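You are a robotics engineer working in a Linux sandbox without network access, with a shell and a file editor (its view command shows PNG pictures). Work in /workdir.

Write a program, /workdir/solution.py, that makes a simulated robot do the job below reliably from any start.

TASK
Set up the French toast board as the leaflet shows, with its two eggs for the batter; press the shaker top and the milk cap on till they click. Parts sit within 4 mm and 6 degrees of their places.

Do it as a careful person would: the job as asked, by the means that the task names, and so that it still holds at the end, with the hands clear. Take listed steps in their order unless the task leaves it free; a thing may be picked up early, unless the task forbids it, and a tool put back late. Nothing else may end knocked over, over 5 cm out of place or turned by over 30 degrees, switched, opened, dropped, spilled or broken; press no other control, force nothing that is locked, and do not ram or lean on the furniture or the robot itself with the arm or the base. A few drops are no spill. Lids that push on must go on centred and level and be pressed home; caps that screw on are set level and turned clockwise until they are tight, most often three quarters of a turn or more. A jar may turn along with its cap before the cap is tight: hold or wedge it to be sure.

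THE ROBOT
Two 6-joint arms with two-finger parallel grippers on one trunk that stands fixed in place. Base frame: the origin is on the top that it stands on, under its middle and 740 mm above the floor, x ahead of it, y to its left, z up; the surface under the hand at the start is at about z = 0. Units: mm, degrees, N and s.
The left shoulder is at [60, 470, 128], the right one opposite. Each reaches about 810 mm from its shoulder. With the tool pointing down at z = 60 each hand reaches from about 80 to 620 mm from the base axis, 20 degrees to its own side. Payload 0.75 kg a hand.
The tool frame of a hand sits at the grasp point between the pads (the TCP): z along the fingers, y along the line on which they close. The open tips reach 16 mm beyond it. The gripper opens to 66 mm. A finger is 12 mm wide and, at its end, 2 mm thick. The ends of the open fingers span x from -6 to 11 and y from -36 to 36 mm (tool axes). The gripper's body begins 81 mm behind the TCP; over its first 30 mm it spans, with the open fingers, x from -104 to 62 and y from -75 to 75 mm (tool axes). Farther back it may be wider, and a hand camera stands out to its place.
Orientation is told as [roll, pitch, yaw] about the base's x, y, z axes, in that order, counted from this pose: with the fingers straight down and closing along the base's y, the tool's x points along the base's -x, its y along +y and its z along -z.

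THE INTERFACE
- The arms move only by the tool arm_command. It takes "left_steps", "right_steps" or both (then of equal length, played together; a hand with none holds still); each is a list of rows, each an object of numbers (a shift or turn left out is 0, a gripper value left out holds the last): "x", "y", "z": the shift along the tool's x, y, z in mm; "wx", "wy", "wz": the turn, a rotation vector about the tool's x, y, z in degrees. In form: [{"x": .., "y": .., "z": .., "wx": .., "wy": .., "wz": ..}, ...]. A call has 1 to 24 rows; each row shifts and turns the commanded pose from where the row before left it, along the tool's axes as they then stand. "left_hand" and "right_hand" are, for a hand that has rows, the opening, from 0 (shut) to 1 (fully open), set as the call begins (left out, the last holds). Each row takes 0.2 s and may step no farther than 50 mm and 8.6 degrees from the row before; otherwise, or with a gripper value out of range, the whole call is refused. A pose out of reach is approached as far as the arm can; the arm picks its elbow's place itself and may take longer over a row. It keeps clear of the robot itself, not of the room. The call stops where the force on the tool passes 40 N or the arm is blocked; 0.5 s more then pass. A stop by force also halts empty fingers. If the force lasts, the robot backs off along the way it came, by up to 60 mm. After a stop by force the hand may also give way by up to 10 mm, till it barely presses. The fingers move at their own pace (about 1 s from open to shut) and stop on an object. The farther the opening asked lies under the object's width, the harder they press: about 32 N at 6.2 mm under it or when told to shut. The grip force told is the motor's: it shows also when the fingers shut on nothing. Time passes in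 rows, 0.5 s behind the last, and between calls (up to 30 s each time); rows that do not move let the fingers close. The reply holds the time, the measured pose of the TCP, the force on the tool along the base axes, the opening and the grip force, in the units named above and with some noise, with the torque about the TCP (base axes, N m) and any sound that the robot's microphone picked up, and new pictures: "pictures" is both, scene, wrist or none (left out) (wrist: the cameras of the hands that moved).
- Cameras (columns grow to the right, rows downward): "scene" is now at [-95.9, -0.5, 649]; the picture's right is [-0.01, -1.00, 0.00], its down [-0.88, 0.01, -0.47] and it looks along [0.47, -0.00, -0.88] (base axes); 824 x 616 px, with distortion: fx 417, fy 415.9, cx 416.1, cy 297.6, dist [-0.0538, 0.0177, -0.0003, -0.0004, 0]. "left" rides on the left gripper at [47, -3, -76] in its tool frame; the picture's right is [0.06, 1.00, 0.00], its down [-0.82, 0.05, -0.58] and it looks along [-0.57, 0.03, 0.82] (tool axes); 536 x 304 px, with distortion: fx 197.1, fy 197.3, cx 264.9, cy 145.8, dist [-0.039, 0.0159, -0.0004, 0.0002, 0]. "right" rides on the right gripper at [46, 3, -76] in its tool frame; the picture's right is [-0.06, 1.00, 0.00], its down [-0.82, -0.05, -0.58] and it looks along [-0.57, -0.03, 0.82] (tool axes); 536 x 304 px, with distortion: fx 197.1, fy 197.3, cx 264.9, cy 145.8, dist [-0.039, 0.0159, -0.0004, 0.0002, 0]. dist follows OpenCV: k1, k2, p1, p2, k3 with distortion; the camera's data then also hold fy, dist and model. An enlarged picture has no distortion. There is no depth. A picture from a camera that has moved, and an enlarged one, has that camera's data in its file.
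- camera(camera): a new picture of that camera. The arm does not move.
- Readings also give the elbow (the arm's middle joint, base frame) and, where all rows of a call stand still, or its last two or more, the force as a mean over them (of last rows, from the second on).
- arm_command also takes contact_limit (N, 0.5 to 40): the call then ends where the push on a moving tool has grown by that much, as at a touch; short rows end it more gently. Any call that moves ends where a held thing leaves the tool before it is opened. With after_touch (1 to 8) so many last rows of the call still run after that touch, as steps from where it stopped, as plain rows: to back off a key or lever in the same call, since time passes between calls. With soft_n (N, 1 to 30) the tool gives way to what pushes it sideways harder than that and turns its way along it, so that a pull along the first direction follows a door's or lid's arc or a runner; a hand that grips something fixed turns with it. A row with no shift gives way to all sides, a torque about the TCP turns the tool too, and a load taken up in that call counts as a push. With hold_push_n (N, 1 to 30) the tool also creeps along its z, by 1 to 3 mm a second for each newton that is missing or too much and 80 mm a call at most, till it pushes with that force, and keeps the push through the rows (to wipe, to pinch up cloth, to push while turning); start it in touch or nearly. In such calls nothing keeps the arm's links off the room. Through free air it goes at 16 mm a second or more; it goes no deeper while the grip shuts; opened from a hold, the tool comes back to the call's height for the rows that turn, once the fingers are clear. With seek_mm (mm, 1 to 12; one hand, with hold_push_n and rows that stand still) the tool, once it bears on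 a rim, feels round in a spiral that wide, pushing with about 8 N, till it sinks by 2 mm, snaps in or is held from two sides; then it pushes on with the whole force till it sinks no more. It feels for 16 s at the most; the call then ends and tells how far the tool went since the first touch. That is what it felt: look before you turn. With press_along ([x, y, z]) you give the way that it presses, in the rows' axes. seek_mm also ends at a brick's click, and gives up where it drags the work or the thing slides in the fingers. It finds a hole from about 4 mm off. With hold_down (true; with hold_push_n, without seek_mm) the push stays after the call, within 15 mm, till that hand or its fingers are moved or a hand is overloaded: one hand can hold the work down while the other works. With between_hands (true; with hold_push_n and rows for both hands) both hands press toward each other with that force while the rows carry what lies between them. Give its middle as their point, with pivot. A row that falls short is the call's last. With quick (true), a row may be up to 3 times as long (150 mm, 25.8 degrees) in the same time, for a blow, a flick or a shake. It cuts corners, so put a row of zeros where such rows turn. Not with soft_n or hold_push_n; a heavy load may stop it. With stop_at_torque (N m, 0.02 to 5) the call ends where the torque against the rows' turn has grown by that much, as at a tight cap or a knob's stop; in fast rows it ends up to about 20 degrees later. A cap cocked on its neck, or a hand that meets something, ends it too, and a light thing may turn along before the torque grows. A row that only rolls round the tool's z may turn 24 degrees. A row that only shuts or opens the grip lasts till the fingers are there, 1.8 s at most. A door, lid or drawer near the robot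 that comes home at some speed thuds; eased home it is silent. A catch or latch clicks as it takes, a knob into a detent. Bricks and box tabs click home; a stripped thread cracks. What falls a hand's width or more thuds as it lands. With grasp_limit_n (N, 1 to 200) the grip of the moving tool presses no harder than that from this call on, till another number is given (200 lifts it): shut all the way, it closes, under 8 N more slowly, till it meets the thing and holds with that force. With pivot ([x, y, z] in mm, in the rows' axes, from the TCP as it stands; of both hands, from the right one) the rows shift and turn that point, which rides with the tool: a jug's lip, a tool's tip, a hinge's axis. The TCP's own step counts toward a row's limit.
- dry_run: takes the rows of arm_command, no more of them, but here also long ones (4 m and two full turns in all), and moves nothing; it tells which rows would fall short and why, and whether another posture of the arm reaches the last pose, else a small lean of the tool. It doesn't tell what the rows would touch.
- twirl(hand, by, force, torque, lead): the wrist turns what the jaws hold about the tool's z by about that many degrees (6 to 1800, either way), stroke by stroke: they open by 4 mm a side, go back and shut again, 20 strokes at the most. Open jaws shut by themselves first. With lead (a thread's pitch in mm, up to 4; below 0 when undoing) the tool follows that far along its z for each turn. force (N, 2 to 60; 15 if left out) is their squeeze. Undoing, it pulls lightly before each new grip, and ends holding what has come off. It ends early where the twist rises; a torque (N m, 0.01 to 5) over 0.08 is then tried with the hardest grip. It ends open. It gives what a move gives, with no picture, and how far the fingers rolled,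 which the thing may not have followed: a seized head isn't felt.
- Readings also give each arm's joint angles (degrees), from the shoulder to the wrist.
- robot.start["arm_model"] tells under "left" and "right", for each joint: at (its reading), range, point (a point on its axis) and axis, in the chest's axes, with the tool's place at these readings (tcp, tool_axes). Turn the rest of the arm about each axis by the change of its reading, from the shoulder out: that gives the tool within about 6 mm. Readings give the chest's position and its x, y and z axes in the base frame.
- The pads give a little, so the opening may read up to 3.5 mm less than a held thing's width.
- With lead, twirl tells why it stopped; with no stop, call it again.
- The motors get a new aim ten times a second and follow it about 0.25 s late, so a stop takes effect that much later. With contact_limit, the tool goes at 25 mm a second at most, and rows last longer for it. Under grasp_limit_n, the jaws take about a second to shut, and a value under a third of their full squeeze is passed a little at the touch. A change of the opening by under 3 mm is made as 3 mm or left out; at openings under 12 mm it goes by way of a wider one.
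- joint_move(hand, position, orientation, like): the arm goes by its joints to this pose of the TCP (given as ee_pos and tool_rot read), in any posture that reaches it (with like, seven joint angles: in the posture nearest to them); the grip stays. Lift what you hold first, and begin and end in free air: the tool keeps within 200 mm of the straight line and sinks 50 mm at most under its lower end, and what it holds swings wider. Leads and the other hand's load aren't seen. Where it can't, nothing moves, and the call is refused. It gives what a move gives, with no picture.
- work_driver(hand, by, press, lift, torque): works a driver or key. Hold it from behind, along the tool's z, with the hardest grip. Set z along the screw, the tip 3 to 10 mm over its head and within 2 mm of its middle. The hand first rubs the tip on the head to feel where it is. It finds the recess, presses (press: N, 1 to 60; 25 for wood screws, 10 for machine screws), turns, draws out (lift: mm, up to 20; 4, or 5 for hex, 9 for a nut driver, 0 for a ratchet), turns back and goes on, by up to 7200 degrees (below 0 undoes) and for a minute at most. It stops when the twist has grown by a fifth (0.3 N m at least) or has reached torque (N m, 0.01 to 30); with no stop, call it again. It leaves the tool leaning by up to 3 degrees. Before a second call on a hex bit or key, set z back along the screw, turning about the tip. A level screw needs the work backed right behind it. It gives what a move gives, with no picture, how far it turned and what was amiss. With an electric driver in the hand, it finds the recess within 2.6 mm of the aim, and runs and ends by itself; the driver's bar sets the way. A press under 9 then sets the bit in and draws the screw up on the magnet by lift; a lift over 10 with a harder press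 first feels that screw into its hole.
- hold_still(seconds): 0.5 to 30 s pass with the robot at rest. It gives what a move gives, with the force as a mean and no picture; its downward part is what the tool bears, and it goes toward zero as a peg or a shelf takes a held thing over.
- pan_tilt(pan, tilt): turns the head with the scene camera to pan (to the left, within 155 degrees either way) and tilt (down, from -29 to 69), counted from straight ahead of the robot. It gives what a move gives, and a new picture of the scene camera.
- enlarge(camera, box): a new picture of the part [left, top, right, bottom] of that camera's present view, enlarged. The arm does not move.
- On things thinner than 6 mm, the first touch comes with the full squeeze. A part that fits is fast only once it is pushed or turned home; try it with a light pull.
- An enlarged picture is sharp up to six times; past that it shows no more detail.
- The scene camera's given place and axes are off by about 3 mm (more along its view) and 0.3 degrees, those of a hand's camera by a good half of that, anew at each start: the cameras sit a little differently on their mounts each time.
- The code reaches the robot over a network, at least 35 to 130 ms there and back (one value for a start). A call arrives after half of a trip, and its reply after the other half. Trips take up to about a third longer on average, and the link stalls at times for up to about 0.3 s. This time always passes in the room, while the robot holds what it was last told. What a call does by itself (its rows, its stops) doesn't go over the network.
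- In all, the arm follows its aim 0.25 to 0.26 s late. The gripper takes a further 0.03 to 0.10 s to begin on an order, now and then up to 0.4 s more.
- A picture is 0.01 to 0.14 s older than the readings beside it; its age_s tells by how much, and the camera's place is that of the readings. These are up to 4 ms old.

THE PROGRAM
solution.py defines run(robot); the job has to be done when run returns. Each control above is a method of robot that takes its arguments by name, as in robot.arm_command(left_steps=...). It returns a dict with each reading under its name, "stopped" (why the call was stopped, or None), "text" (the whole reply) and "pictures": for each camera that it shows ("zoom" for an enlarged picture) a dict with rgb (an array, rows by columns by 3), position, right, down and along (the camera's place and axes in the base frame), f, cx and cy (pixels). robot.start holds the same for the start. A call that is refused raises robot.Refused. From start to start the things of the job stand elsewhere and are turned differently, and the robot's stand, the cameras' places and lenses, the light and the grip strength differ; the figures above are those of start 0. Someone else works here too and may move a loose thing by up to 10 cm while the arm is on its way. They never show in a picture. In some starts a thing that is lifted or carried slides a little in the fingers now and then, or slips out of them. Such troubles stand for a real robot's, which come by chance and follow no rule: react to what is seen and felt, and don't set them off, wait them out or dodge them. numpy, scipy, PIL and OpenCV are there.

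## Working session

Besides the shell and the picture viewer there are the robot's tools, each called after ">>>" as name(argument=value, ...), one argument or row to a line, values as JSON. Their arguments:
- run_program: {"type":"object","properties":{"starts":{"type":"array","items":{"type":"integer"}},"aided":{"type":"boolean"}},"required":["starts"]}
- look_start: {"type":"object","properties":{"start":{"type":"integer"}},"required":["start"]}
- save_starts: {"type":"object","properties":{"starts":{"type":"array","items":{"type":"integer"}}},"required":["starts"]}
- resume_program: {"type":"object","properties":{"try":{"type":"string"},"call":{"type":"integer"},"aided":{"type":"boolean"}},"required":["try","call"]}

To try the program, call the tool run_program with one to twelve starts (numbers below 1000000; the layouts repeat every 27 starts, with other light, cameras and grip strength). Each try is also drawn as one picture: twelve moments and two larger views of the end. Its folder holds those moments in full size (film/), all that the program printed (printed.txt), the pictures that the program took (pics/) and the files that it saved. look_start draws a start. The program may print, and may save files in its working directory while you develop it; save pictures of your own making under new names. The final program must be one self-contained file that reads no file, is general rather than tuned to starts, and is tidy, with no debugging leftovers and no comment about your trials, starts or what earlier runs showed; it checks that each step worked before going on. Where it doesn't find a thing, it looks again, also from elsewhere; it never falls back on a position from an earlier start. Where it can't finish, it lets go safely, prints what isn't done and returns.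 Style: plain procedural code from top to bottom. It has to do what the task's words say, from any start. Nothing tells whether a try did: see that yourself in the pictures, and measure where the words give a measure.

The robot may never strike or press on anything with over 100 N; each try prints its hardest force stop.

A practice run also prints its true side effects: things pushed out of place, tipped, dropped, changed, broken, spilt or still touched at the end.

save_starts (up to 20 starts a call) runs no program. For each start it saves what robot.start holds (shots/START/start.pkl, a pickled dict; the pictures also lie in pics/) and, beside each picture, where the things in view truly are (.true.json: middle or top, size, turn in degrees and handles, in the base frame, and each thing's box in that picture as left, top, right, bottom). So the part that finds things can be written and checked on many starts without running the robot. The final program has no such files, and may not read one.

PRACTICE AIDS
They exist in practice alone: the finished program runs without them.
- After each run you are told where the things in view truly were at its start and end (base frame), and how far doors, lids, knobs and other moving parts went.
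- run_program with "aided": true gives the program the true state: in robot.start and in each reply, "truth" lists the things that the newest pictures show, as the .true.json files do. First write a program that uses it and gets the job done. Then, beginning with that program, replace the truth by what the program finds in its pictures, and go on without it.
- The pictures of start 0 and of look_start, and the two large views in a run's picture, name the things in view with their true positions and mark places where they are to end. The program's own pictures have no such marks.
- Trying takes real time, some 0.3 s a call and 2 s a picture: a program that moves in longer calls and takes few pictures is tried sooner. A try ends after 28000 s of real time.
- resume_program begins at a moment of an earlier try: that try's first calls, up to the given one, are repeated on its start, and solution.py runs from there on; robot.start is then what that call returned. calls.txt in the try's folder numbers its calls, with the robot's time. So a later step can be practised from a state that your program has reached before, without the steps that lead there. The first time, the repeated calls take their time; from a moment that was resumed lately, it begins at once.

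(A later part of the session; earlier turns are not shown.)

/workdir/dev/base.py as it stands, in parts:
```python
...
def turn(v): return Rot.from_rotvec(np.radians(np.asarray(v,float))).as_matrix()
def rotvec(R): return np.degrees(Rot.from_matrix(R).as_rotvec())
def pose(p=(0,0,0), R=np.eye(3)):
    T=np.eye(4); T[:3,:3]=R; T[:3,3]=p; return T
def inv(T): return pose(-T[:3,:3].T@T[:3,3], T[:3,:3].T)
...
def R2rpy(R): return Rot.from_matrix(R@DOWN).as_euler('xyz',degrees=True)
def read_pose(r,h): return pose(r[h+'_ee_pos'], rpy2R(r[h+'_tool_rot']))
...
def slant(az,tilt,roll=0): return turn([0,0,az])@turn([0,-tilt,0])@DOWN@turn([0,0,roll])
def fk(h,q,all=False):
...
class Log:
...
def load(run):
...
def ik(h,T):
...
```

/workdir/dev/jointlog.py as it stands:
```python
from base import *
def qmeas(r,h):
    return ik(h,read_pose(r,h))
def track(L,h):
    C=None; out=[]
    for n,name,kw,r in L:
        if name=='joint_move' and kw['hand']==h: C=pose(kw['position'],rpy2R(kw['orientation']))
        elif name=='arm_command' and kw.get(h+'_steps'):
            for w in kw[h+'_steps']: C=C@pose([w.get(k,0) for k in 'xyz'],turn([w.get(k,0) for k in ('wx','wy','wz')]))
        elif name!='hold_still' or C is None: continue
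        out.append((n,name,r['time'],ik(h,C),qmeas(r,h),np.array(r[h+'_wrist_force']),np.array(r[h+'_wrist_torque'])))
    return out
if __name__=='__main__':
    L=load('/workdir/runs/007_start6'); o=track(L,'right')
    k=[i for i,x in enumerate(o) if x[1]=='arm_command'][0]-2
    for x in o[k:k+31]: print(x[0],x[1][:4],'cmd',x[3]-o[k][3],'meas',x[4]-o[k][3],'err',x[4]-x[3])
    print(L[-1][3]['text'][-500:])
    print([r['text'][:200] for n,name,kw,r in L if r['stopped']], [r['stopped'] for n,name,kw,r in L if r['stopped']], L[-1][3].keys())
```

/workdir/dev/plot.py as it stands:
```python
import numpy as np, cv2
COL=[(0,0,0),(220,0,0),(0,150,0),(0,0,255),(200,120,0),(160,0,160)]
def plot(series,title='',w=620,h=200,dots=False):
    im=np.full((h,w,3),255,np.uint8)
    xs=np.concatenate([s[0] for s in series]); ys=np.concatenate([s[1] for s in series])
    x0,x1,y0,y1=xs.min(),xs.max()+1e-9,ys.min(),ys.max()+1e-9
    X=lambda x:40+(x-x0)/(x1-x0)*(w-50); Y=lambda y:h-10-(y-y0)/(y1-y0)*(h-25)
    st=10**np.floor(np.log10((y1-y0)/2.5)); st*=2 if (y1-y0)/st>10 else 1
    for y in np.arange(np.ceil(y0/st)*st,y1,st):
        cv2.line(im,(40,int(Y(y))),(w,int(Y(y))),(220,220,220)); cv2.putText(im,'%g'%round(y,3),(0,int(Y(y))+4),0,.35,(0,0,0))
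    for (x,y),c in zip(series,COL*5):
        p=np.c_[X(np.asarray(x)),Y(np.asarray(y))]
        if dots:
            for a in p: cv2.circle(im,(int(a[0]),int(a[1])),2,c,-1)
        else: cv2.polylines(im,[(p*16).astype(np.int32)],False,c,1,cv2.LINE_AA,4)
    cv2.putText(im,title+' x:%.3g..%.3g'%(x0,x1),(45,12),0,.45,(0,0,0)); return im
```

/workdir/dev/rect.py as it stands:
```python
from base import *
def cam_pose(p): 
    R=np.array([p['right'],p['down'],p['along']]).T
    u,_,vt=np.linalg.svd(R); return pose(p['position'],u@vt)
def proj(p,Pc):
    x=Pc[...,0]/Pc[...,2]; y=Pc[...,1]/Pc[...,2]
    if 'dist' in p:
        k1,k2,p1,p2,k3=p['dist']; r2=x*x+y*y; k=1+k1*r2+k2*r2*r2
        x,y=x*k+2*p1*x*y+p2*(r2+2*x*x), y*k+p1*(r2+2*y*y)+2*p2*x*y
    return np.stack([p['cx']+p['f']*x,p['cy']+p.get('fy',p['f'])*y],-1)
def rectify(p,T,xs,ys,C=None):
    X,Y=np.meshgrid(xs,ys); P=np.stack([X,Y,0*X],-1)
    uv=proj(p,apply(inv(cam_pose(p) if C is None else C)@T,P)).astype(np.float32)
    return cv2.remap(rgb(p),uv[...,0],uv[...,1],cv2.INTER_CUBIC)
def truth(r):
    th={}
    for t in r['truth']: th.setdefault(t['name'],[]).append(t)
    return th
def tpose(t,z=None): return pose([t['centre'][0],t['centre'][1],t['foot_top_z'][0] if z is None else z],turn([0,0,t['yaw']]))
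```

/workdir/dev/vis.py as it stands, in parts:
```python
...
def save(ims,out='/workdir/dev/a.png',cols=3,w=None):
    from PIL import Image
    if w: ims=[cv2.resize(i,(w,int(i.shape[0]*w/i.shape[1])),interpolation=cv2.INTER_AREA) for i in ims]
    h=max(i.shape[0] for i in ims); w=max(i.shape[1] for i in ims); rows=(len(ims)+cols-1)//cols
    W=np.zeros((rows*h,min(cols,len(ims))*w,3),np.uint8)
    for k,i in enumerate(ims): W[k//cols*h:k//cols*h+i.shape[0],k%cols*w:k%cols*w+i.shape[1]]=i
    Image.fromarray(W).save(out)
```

View /workdir/dev/a.png

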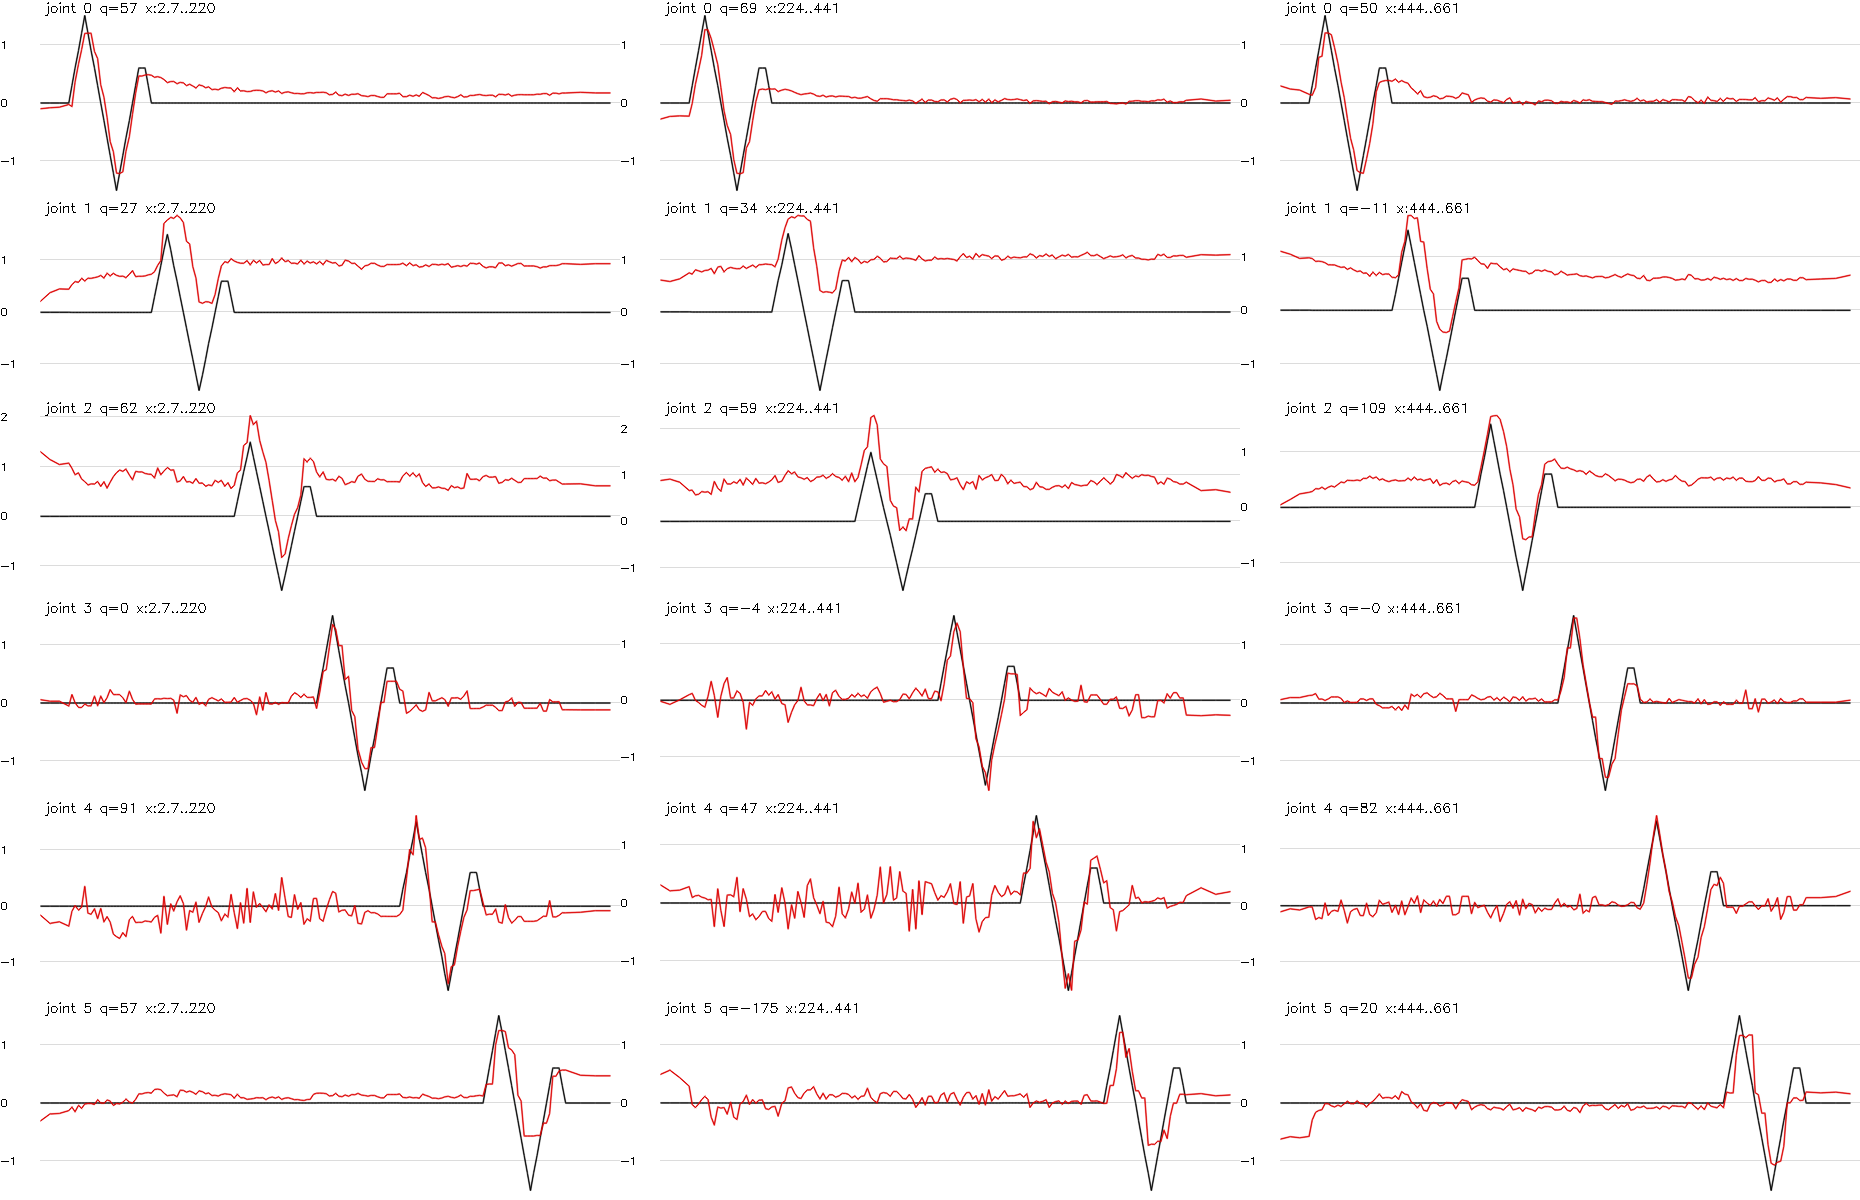

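```bash
cd /workdir/dev; rm -f a.png; python3 - <<'EOF'
from jointlog import *
from plot import *
from vis import save
ims=[]
for run in ('6','1'):
    L=load('/workdir/runs/008_start'+run); o=track(L,'right')
    st=[i for i,x in enumerate(o) if x[1]=='joint_move']+[len(o)]
    for k in range(2):
      for a,b in zip(st,st[1:]):
        s=o[a:b]; t=np.array([x[2] for x in s]); c=np.array([fk('right',x[3])[:3,3] for x in s]); m=np.array([fk('right',x[4])[:3,3] for x in s])
        Rz=turn([0,0,s[0][3][0]]); e=(m-c)@Rz; F=np.array([x[5] for x in s])@Rz
        ims.append(plot([(t,(e if k==0 else F)[:,i]) for i in range(3)],['err','force'][k]+' radial(k) tang(r) z(g)',h=220))
save(ims,cols=3)
L=load('/workdir/runs/008_start6')
for n,name,kw,r in L[163+2+110:163+2+122]: print(r['right_ee_pos'],r['right_tool_rot'],r['right_joint angles'],r['right_elbow'])
EOF
```

```text
[298.5, 127.2, 151.1] [0.0, 37.6, -115.0] [69.0, 35.5, 0.0, 60.0, -3.4, 47.0, -174.5] [140.0, -262.0, 337.9]
[297.5, 125.1, 149.5] [0.1, 36.8, -115.0] [69.0, 35.5, 0.0, 60.0, -3.4, 47.8, -174.5] [140.0, -262.0, 337.9]
[297.6, 125.4, 149.7] [0.1, 37.0, -115.0] [69.0, 35.5, 0.0, 60.0, -3.4, 47.7, -174.5] [140.0, -262.0, 337.9]
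[297.6, 125.3, 149.6] [0.1, 36.9, -115.0] [69.0, 35.5, 0.0, 60.0, -3.4, 47.7, -174.5] [140.0, -262.0, 337.9]
[298.0, 126.0, 150.4] [0.1, 37.2, -115.0] [69.0, 35.5, 0.0, 60.0, -3.4, 47.4, -174.5] [140.0, -262.0, 337.9]
[298.4, 126.9, 150.9] [0.1, 37.5, -115.0] [69.0, 35.5, 0.0, 59.9, -3.4, 47.2, -174.5] [140.0, -262.0, 337.9]
[298.6, 127.3, 151.7] [0.0, 37.7, -115.0] [69.0, 35.5, 0.0, 59.9, -3.4, 46.9, -174.5] [140.0, -262.0, 337.9]
[298.7, 128.2, 151.9] [0.0, 38.0, -115.0] [69.0, 35.5, 0.0, 59.9, -3.4, 46.7, -174.5] [140.0, -262.0, 337.9]
[298.8, 128.5, 152.8] [0.0, 38.2, -115.0] [69.0, 35.5, 0.0, 59.9, -3.4, 46.5, -174.5] [140.0, -262.0, 337.9]
[299.3, 129.3, 153.1] [0.0, 38.5, -115.0] [69.0, 35.5, 0.0, 59.9, -3.5, 46.2, -174.5] [140.0, -262.0, 337.9]
[299.8, 131.0, 154.3] [-0.1, 39.1, -115.0] [69.0, 35.5, 0.0, 59.9, -3.5, 45.6, -174.5] [140.0, -262.0, 337.9]
[300.2, 132.2, 155.3] [0.0, 39.6, -114.9] [69.0, 35.5, 0.0, 60.0, -3.5, 45.1, -174.5] [140.0, -262.0, 337.9]
```

View /workdir/dev/a.png

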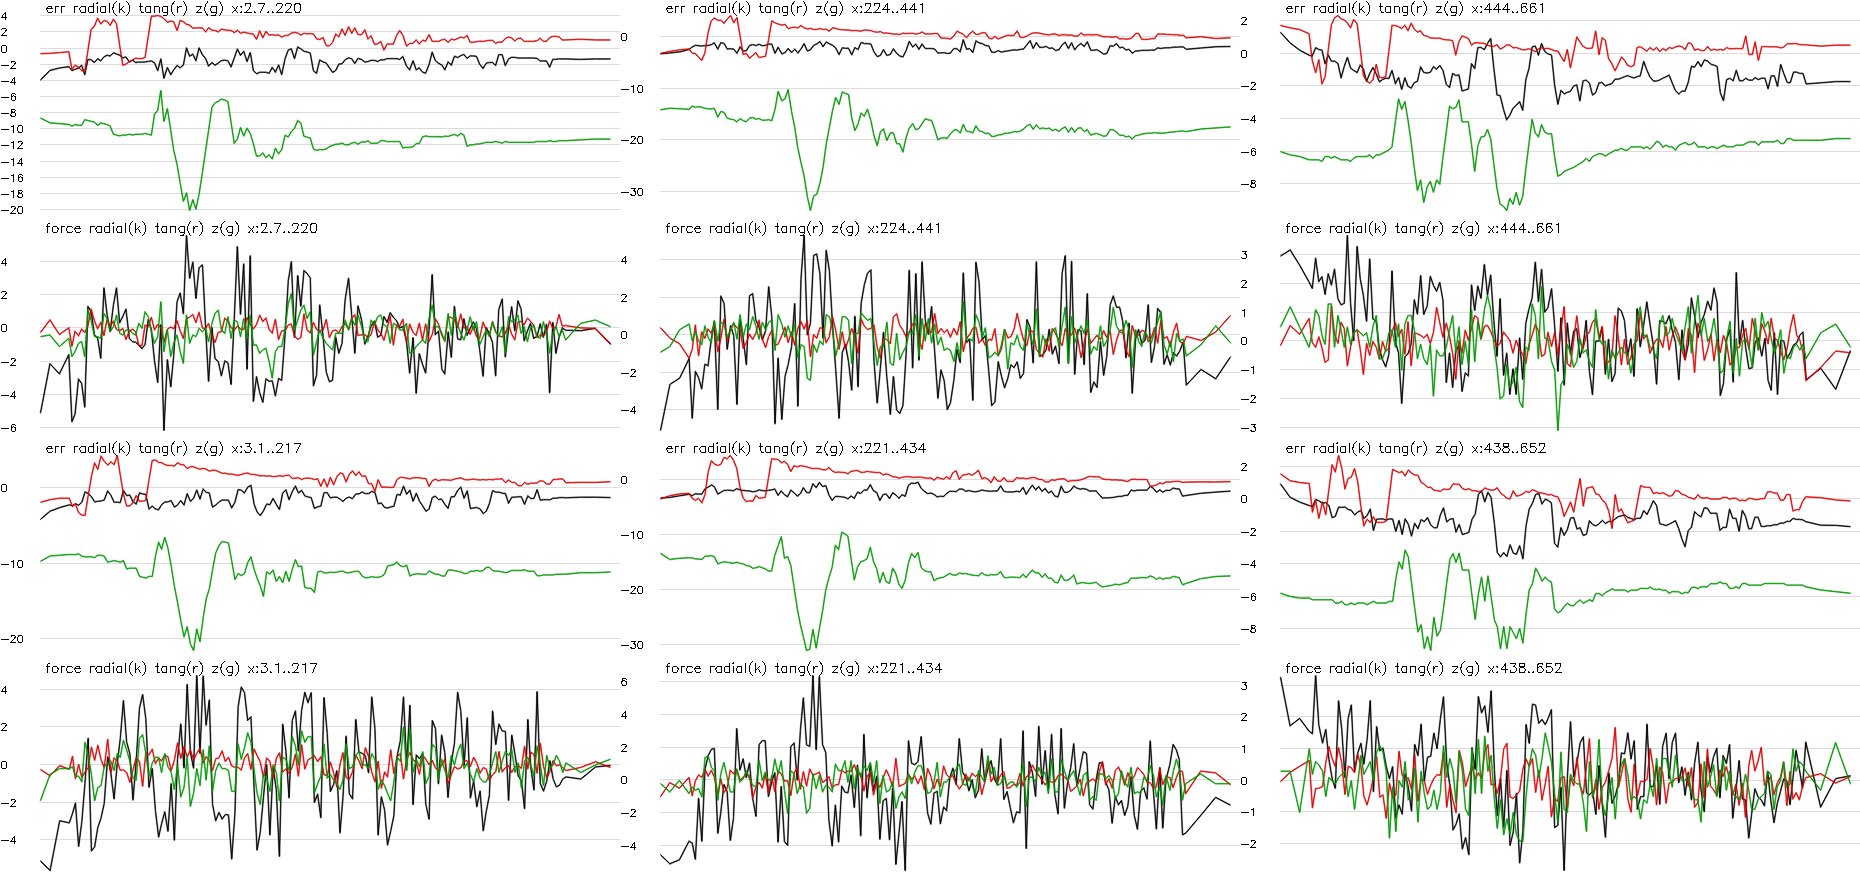

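```bash
cd /workdir; cat > solution.py <<'EOF'
import sys; sys.path.insert(0,'/workdir/dev')
from base import *
def run(robot):
    robot=Log(robot)
    robot.joint_move(hand='left',position=[330,450,260],orientation=[0,0,0])
    h='right'
    P,R=[330,-60,200],slant(57,0)
    C=pose(P,R); q=ik(h,C)
    robot.joint_move(hand=h,position=P,orientation=list(R2rpy(R)),like=list(np.insert(q,2,0)))
    robot.hold_still(seconds=20)
    def series(tag,rows,n=14,**kw):
        o=[]
        for k in range(n):
            r=robot.arm_command(right_steps=rows,**kw); T=inv(C)@read_pose(r,h); o.append(np.r_[T[:3,3],rotvec(T[:3,:3])[1],(np.array(r['right_wrist_force'])@R)[0]])
        o=np.array(o); print(tag); print('  x',o[:,0].round(1)); print('  y',o[:,1].round(1)); print('  p',o[:,3].round(1)); print('  F',o[:,4].round(0))
    series('zero',[{}])
    series('zero3',[{},{},{}])
    series('z .02',[{'z':.02}])
    series('z .2',[{'z':.2}])
    series('z 1',[{'z':1}])
    series('z 1 + 2 still',[{'z':1},{},{}])
    series('z 5x.2',[{'z':.2}]*5)
    series('z 3',[{'z':3}],n=10)
    series('z 1 contact',[{'z':1}],contact_limit=30)
    series('updown',[{'z':-10},{'z':5},{'z':3},{'z':2}])
EOF
```

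```text
(no output)
```

>>> run_program(
  starts=[6],
  aided=true,
)

```text
start 6: the program ran to its end; ended at 165 s after 139 calls; force stops 0; side effects: none; picture: runs/009_start6/film.png
truly, at the start (base frame, mm): station board middle [330.0, 51.0, 36.0], turned -89.0 degrees; dipping tub middle [443.0, 397.0, 42.0], turned -99.0 degrees; dipping tub middle [476.0, -327.0, 42.0], turned -85.0 degrees; white egg middle [338.0, 459.0, 32.0], turned -99.0 degrees; white egg middle [324.0, 370.0, 32.0], turned -99.0 degrees; small milk bottle middle [353.0, -270.0, 59.0], turned -85.0 degrees; square cinnamon shaker middle [359.0, -344.0, 44.0], turned -85.0 degrees; vanilla bottle middle [366.0, -412.0, 49.0], turned -85.0 degrees; beating fork middle [253.0, 426.0, 18.0], turned 171.0 degrees; milk bottle cap middle [85.0, -249.0, 6.0], turned 171.0 degrees; shaker top middle [163.0, -247.0, 8.0], turned -28.0 degrees; milk and spice tray middle [389.0, -335.0, 6.0], turned -85.0 degrees; french toast board leaflet middle [631.0, 35.0, 133.0], turned -91.0 degrees; egg tray middle [356.0, 410.0, 8.0], turned -99.0 degrees
truly, at the end (base frame, mm): station board middle [330.0, 51.0, 36.0], turned -89.0 degrees; dipping tub middle [443.0, 397.0, 42.0], turned -99.0 degrees; dipping tub middle [476.0, -327.0, 42.0], turned -85.0 degrees; white egg middle [338.0, 459.0, 32.0], turned -99.0 degrees; white egg middle [324.0, 370.0, 32.0], turned -99.0 degrees; small milk bottle middle [353.0, -270.0, 59.0], turned -85.0 degrees; square cinnamon shaker middle [359.0, -344.0, 44.0], turned -85.0 degrees; vanilla bottle middle [366.0, -412.0, 49.0], turned -85.0 degrees; beating fork middle [253.0, 426.0, 18.0], turned 171.0 degrees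; milk bottle cap middle [85.0, -249.0, 6.0], turned 171.0 degrees; shaker top middle [163.0, -247.0, 8.0], turned -28.0 degrees; egg tray middle [356.0, 410.0, 8.0], turned -99.0 degrees; milk and spice tray middle [389.0, -335.0, 6.0], turned -85.0 degrees; french toast board leaflet middle [631.0, 35.0, 133.0], turned -91.0 degrees
.5 -0.5 -0.5 -0.5 -0.5 -0.5 -0.5 -0.4 -0.4 -0.4 -0.4 -0.4]
  p [1.2 1.2 1.2 1.2 1.2 1.2 1.2 1.2 1.2 1.2 1.2 1.2 1.2 1.2]
  F [2. 1. 1. 1. 1. 1. 1. 2. 2. 1. 1. 1. 0. 1.]
zero3
  x [0.9 0.9 0.9 0.9 0.9 0.9 0.9 0.9 0.9 0.8 0.8 0.8 0.8 0.8]
  y [-0.4 -0.4 -0.4 -0.4 -0.3 -0.3 -0.3 -0.3 -0.3 -0.3 -0.3 -0.3 -0.3 -0.3]
  p [1.2 1.2 1.2 1.2 1.2 1.2 1.2 1.2 1.2 1.2 1.2 1.2 1.2 1.3]
  F [ 1.  1.  1.  1.  1. -0.  1.  1.  1.  1. -0.  0.  0.  1.]
z .02
  x [0.8 0.8 0.8 0.9 0.9 0.9 0.9 0.9 0.9 0.9 0.9 0.9 0.9 0.9]
  y [-0.3 -0.3 -0.3 -0.   0.   0.   0.1  0.1  0.1  0.1  0.1  0.1  0.1  0.1]
  p [1.3 1.3 1.3 1.3 1.3 1.3 1.3 1.3 1.3 1.3 1.3 1.3 1.3 1.3]
  F [ 0.  1.  1.  0.  1.  1. -0.  1.  0.  1.  0.  1.  1.  0.]
z .2
  x [ 0.9  0.9  0.9  0.9  0.9  0.9  0.5  0.1  0.1  0.2  0.2 -0.2 -0.1 -0.1]
  y [0.1 0.1 0.1 0.1 0.1 0.1 0.2 0.2 0.2 0.2 0.2 0.1 0.2 0.2]
  p [1.3 1.3 1.3 1.3 1.3 1.3 1.2 1.1 1.1 1.1 1.2 1.1 1.1 1.1]
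  F [ 0.  0. -0.  1.  1.  0.  0. -3. -2. -2. -2. -3. -3. -3.]
z 1
  x [-0.4 -0.4 -0.3 -0.1 -0.3 -0.4 -0.4 -0.6 -0.7 -0.9 -0.  -0.3  0.1  0.1]
  y [-0.  -0.   0.1  0.2  0.3 -0.1  0.1  0.2 -0.  -0.   0.1  0.2  0.3  0.2]
  p [1.1 1.1 1.1 1.1 1.1 1.2 1.2 1.1 1.1 1.1 1.3 1.3 1.4 1.4]
  F [-3. -2. -2. -3. -3. -3. -3. -3. -3. -2. -4. -4. -5. -3.]
z 1 + 2 still
  x [ 0.1  0.   0.  -0.1 -0.1 -0.   0.  -0.1 -0.3  0.3  0.4 -0.2  0.1  0.2]
  y [0.2 0.2 0.2 0.2 0.2 0.4 0.2 0.2 0.2 0.1 0.1 0.1 0.  0.1]
  p [1.4 1.4 1.4 1.3 1.3 1.3 1.4 1.3 1.3 1.3 1.3 1.2 1.3 1.3]
  F [-3. -3. -2. -3. -4. -4. -2. -3. -3. -4. -2. -3. -4. -3.]
z 5x.2
  x [0.2 0.1 0.2 0.3 0.9 0.5 0.3 0.  0.2 0.3 0.9 0.6 0.1 0.3]
  y [ 0.2  0.2  0.3  0.3 -0.1  0.3  0.3  0.2  0.2  0.1 -0.   0.1  0.4  0.4]
  p [1.3 1.3 1.2 1.2 1.4 1.3 1.2 1.1 1.2 1.2 1.3 1.3 1.1 1.1]
  F [-4. -3. -3. -3. -2. -4. -4. -1. -3. -2. -0. -2. -2. -2.]
z 3
  x [0.5 0.5 1.7 1.1 1.2 0.8 1.2 0.9 1.  0.6]
  y [0.  0.2 0.3 0.5 0.3 0.2 0.3 0.4 0.5 0.4]
  p [1.1 1.  1.2 1.  1.  0.9 0.9 0.7 0.7 0.5]
  F [-2. -3. -3. -2. -2. -1. -2. -2. -2. -1.]
z 1 contact
  x [0.6 1.3 0.9 0.9 0.3 1.  0.7 1.  0.6 0.9 0.7 1.3 0.7 0.7]
  y [0.4 0.3 0.3 0.3 0.3 0.3 0.4 0.5 0.3 0.4 0.4 0.3 0.4 0.5]
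  p [0.5 0.6 0.5 0.5 0.5 0.6 0.5 0.6 0.6 0.6 0.6 0.7 0.5 0.6]
  F [-0. -1.  0. -1. -0. -1. -0. -0. -0. -1. -0. -1. -0. -0.]
updown
  x [1.  1.  0.9 1.1 1.  1.2 0.7 1.2 1.1 0.8 0.9 1.7 1.6 1.7]
  y [0.4 0.4 0.4 0.4 0.4 0.5 0.5 0.5 0.5 0.5 0.3 0.4 0.4 0.4]
  p [0.6 0.7 0.6 0.7 0.7 0.7 0.6 0.7 0.8 0.7 0.7 0.9 0.9 0.8]
  F [-1. -1. -1.  0. -1. -0. -1. -1. -1. -0. -2. -2. -1. -1.]
```

```bash
cd /workdir; cat $(ls -d runs/* | tail -1)/printed.txt
```

```text
zero
  x [1.2 1.2 1.2 1.2 1.1 1.1 1.1 1.1 1.1 1.  1.  1.  1.  1. ]
  y [-0.5 -0.5 -0.5 -0.5 -0.5 -0.5 -0.5 -0.5 -0.5 -0.4 -0.4 -0.4 -0.4 -0.4]
  p [1.2 1.2 1.2 1.2 1.2 1.2 1.2 1.2 1.2 1.2 1.2 1.2 1.2 1.2]
  F [2. 1. 1. 1. 1. 1. 1. 2. 2. 1. 1. 1. 0. 1.]
zero3
  x [0.9 0.9 0.9 0.9 0.9 0.9 0.9 0.9 0.9 0.8 0.8 0.8 0.8 0.8]
  y [-0.4 -0.4 -0.4 -0.4 -0.3 -0.3 -0.3 -0.3 -0.3 -0.3 -0.3 -0.3 -0.3 -0.3]
  p [1.2 1.2 1.2 1.2 1.2 1.2 1.2 1.2 1.2 1.2 1.2 1.2 1.2 1.3]
  F [ 1.  1.  1.  1.  1. -0.  1.  1.  1.  1. -0.  0.  0.  1.]
z .02
  x [0.8 0.8 0.8 0.9 0.9 0.9 0.9 0.9 0.9 0.9 0.9 0.9 0.9 0.9]
  y [-0.3 -0.3 -0.3 -0.   0.   0.   0.1  0.1  0.1  0.1  0.1  0.1  0.1  0.1]
  p [1.3 1.3 1.3 1.3 1.3 1.3 1.3 1.3 1.3 1.3 1.3 1.3 1.3 1.3]
  F [ 0.  1.  1.  0.  1.  1. -0.  1.  0.  1.  0.  1.  1.  0.]
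z .2
  x [ 0.9  0.9  0.9  0.9  0.9  0.9  0.5  0.1  0.1  0.2  0.2 -0.2 -0.1 -0.1]
  y [0.1 0.1 0.1 0.1 0.1 0.1 0.2 0.2 0.2 0.2 0.2 0.1 0.2 0.2]
  p [1.3 1.3 1.3 1.3 1.3 1.3 1.2 1.1 1.1 1.1 1.2 1.1 1.1 1.1]
  F [ 0.  0. -0.  1.  1.  0.  0. -3. -2. -2. -2. -3. -3. -3.]
z 1
  x [-0.4 -0.4 -0.3 -0.1 -0.3 -0.4 -0.4 -0.6 -0.7 -0.9 -0.  -0.3  0.1  0.1]
  y [-0.  -0.   0.1  0.2  0.3 -0.1  0.1  0.2 -0.  -0.   0.1  0.2  0.3  0.2]
  p [1.1 1.1 1.1 1.1 1.1 1.2 1.2 1.1 1.1 1.1 1.3 1.3 1.4 1.4]
  F [-3. -2. -2. -3. -3. -3. -3. -3. -3. -2. -4. -4. -5. -3.]
z 1 + 2 still
  x [ 0.1  0.   0.  -0.1 -0.1 -0.   0.  -0.1 -0.3  0.3  0.4 -0.2  0.1  0.2]
  y [0.2 0.2 0.2 0.2 0.2 0.4 0.2 0.2 0.2 0.1 0.1 0.1 0.  0.1]
  p [1.4 1.4 1.4 1.3 1.3 1.3 1.4 1.3 1.3 1.3 1.3 1.2 1.3 1.3]
  F [-3. -3. -2. -3. -4. -4. -2. -3. -3. -4. -2. -3. -4. -3.]
z 5x.2
  x [0.2 0.1 0.2 0.3 0.9 0.5 0.3 0.  0.2 0.3 0.9 0.6 0.1 0.3]
  y [ 0.2  0.2  0.3  0.3 -0.1  0.3  0.3  0.2  0.2  0.1 -0.   0.1  0.4  0.4]
  p [1.3 1.3 1.2 1.2 1.4 1.3 1.2 1.1 1.2 1.2 1.3 1.3 1.1 1.1]
  F [-4. -3. -3. -3. -2. -4. -4. -1. -3. -2. -0. -2. -2. -2.]
z 3
  x [0.5 0.5 1.7 1.1 1.2 0.8 1.2 0.9 1.  0.6]
  y [0.  0.2 0.3 0.5 0.3 0.2 0.3 0.4 0.5 0.4]
  p [1.1 1.  1.2 1.  1.  0.9 0.9 0.7 0.7 0.5]
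  F [-2. -3. -3. -2. -2. -1. -2. -2. -2. -1.]
z 1 contact
  x [0.6 1.3 0.9 0.9 0.3 1.  0.7 1.  0.6 0.9 0.7 1.3 0.7 0.7]
  y [0.4 0.3 0.3 0.3 0.3 0.3 0.4 0.5 0.3 0.4 0.4 0.3 0.4 0.5]
  p [0.5 0.6 0.5 0.5 0.5 0.6 0.5 0.6 0.6 0.6 0.6 0.7 0.5 0.6]
  F [-0. -1.  0. -1. -0. -1. -0. -0. -0. -1. -0. -1. -0. -0.]
updown
  x [1.  1.  0.9 1.1 1.  1.2 0.7 1.2 1.1 0.8 0.9 1.7 1.6 1.7]
  y [0.4 0.4 0.4 0.4 0.4 0.5 0.5 0.5 0.5 0.5 0.3 0.4 0.4 0.4]
  p [0.6 0.7 0.6 0.7 0.7 0.7 0.6 0.7 0.8 0.7 0.7 0.9 0.9 0.8]
  F [-1. -1. -1.  0. -1. -0. -1. -1. -1. -0. -2. -2. -1. -1.]
```

```bash
cd /workdir; ls; ls dev runs; cat dev/base.py
```

```text
dev
pics
runs
shots
solution.py
start0
dev:
__pycache__
a.png
b.png
base.py
errmodel.py
fitboard.py
jointlog.py
models.py
plot.py
rect.py
sheet.py
sheet0.png
sheet1.png
sheet2.png
vis.py
wrist.pkl
wristfit.py

runs:
003_start9
004_start9
005_start0
005_start9
006_start0
006_start18
006_start7
006_start9
007_start6
008_start1
008_start6
009_start6
import numpy as np, pickle, cv2
from scipy.spatial.transform import Rotation as Rot
np.set_printoptions(linewidth=200, suppress=True, precision=2)
DOWN = np.diag([-1.0, 1.0, -1.0])
SIDE = {"left": 1, "right": -1}
def turn(v): return Rot.from_rotvec(np.radians(np.asarray(v,float))).as_matrix()
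def rotvec(R): return np.degrees(Rot.from_matrix(R).as_rotvec())
def pose(p=(0,0,0), R=np.eye(3)):
    T=np.eye(4); T[:3,:3]=R; T[:3,3]=p; return T
def inv(T): return pose(-T[:3,:3].T@T[:3,3], T[:3,:3].T)
def apply(T,P): return np.asarray(P,float)@T[:3,:3].T+T[:3,3]
def rpy2R(o): return Rot.from_euler('xyz',o,degrees=True).as_matrix()@DOWN
def R2rpy(R): return Rot.from_matrix(R@DOWN).as_euler('xyz',degrees=True)
def read_pose(r,h): return pose(r[h+'_ee_pos'], rpy2R(r[h+'_tool_rot']))
def joints(r,h): return np.array(r[h+'_joint angles'])[[0,1,3,4,5,6]]
def slant(az,tilt,roll=0): return turn([0,0,az])@turn([0,-tilt,0])@DOWN@turn([0,0,roll])
def fk(h,q,all=False):
    s=SIDE[h]
    T=pose([60,470*s,128],turn([0,0,-s*q[0]])); L=[T]
    T=T@pose(R=turn([0,q[1],0])); L.append(T)
    T=T@pose([59.55,0,300],turn([0,q[2],0])); L.append(T)
    T=T@pose([0,0,300],turn([0,0,-s*q[3]])); L.append(T)
    T=T@pose(R=turn([0,q[4],0])); L.append(T)
    T=T@pose(R=turn([0,0,-s*q[5]]))@pose([0,0,199.7]); L.append(T)
    return L if all else T
class Log:
    def __init__(s,robot,name='log.pkl'):
        s._r=robot; s.start=robot.start; s.Refused=robot.Refused; s._f=open(name,'wb'); s._n=0
        s._put('start',{},robot.start)
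    def _put(s,name,kw,r):
        q=dict(r); q['pictures']={c:{k:v for k,v in p.items() if k!='rgb'} for c,p in r['pictures'].items()}
        pickle.dump((s._n,name,kw,q),s._f); s._f.flush()
    def __getattr__(s,name):
        def call(**kw):
            s._n+=1
            r=getattr(s._r,name)(**kw); s._put(name,kw,r); return r
        return call
def load(run):
    import glob,os
    from PIL import Image
    out=[]
    f=open(glob.glob(run+'/**/log.pkl',recursive=True)[0],'rb')
    while True:
        try: out.append(pickle.load(f))
        except EOFError: break
    files=sorted(glob.glob(run+'/pics/*.png'),key=lambda f:int(os.path.basename(f).split('_')[0]))
    for n,name,kw,r in out:
        for c,p in r['pictures'].items():
            f=next(f for f in files if f.endswith('_'+c+'.png')); files.remove(f); p['file']=f
    return out
def rgb(p):
    from PIL import Image
    if 'rgb' not in p: p['rgb']=np.array(Image.open(p['file']).convert('RGB'))
    return p['rgb']
LIMITS = np.array([[-175, 175], [-104, 70], [2, 178], [-175, 175], [-105, 126], [-175, 175]], float)
def ik(h,T):
    s=SIDE[h]
    w=T[:3,3]-199.7*T[:3,2]-[60,470*s,128]
    r=np.hypot(w[0],w[1]); d=np.linalg.norm(w)
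    if d>605: return None
    az=np.degrees(np.arctan2(w[1],w[0]))
    bend=np.degrees(np.arccos(np.clip((d*d-305.85**2-300**2)/(2*305.85*300),-1,1)))
    up=np.degrees(np.arctan2(r,w[2])-np.arctan2(300*np.sin(np.radians(bend)),305.85+300*np.cos(np.radians(bend))))
    q1=up-11.23; q2=bend+11.23
    R=(turn([0,0,az])@turn([0,q1+q2,0])).T@T[:3,:3]
    a,b,c=Rot.from_matrix(R).as_euler('ZYZ',degrees=True)
    return np.array([-s*az,q1,q2,-s*a,b,-s*c])
```

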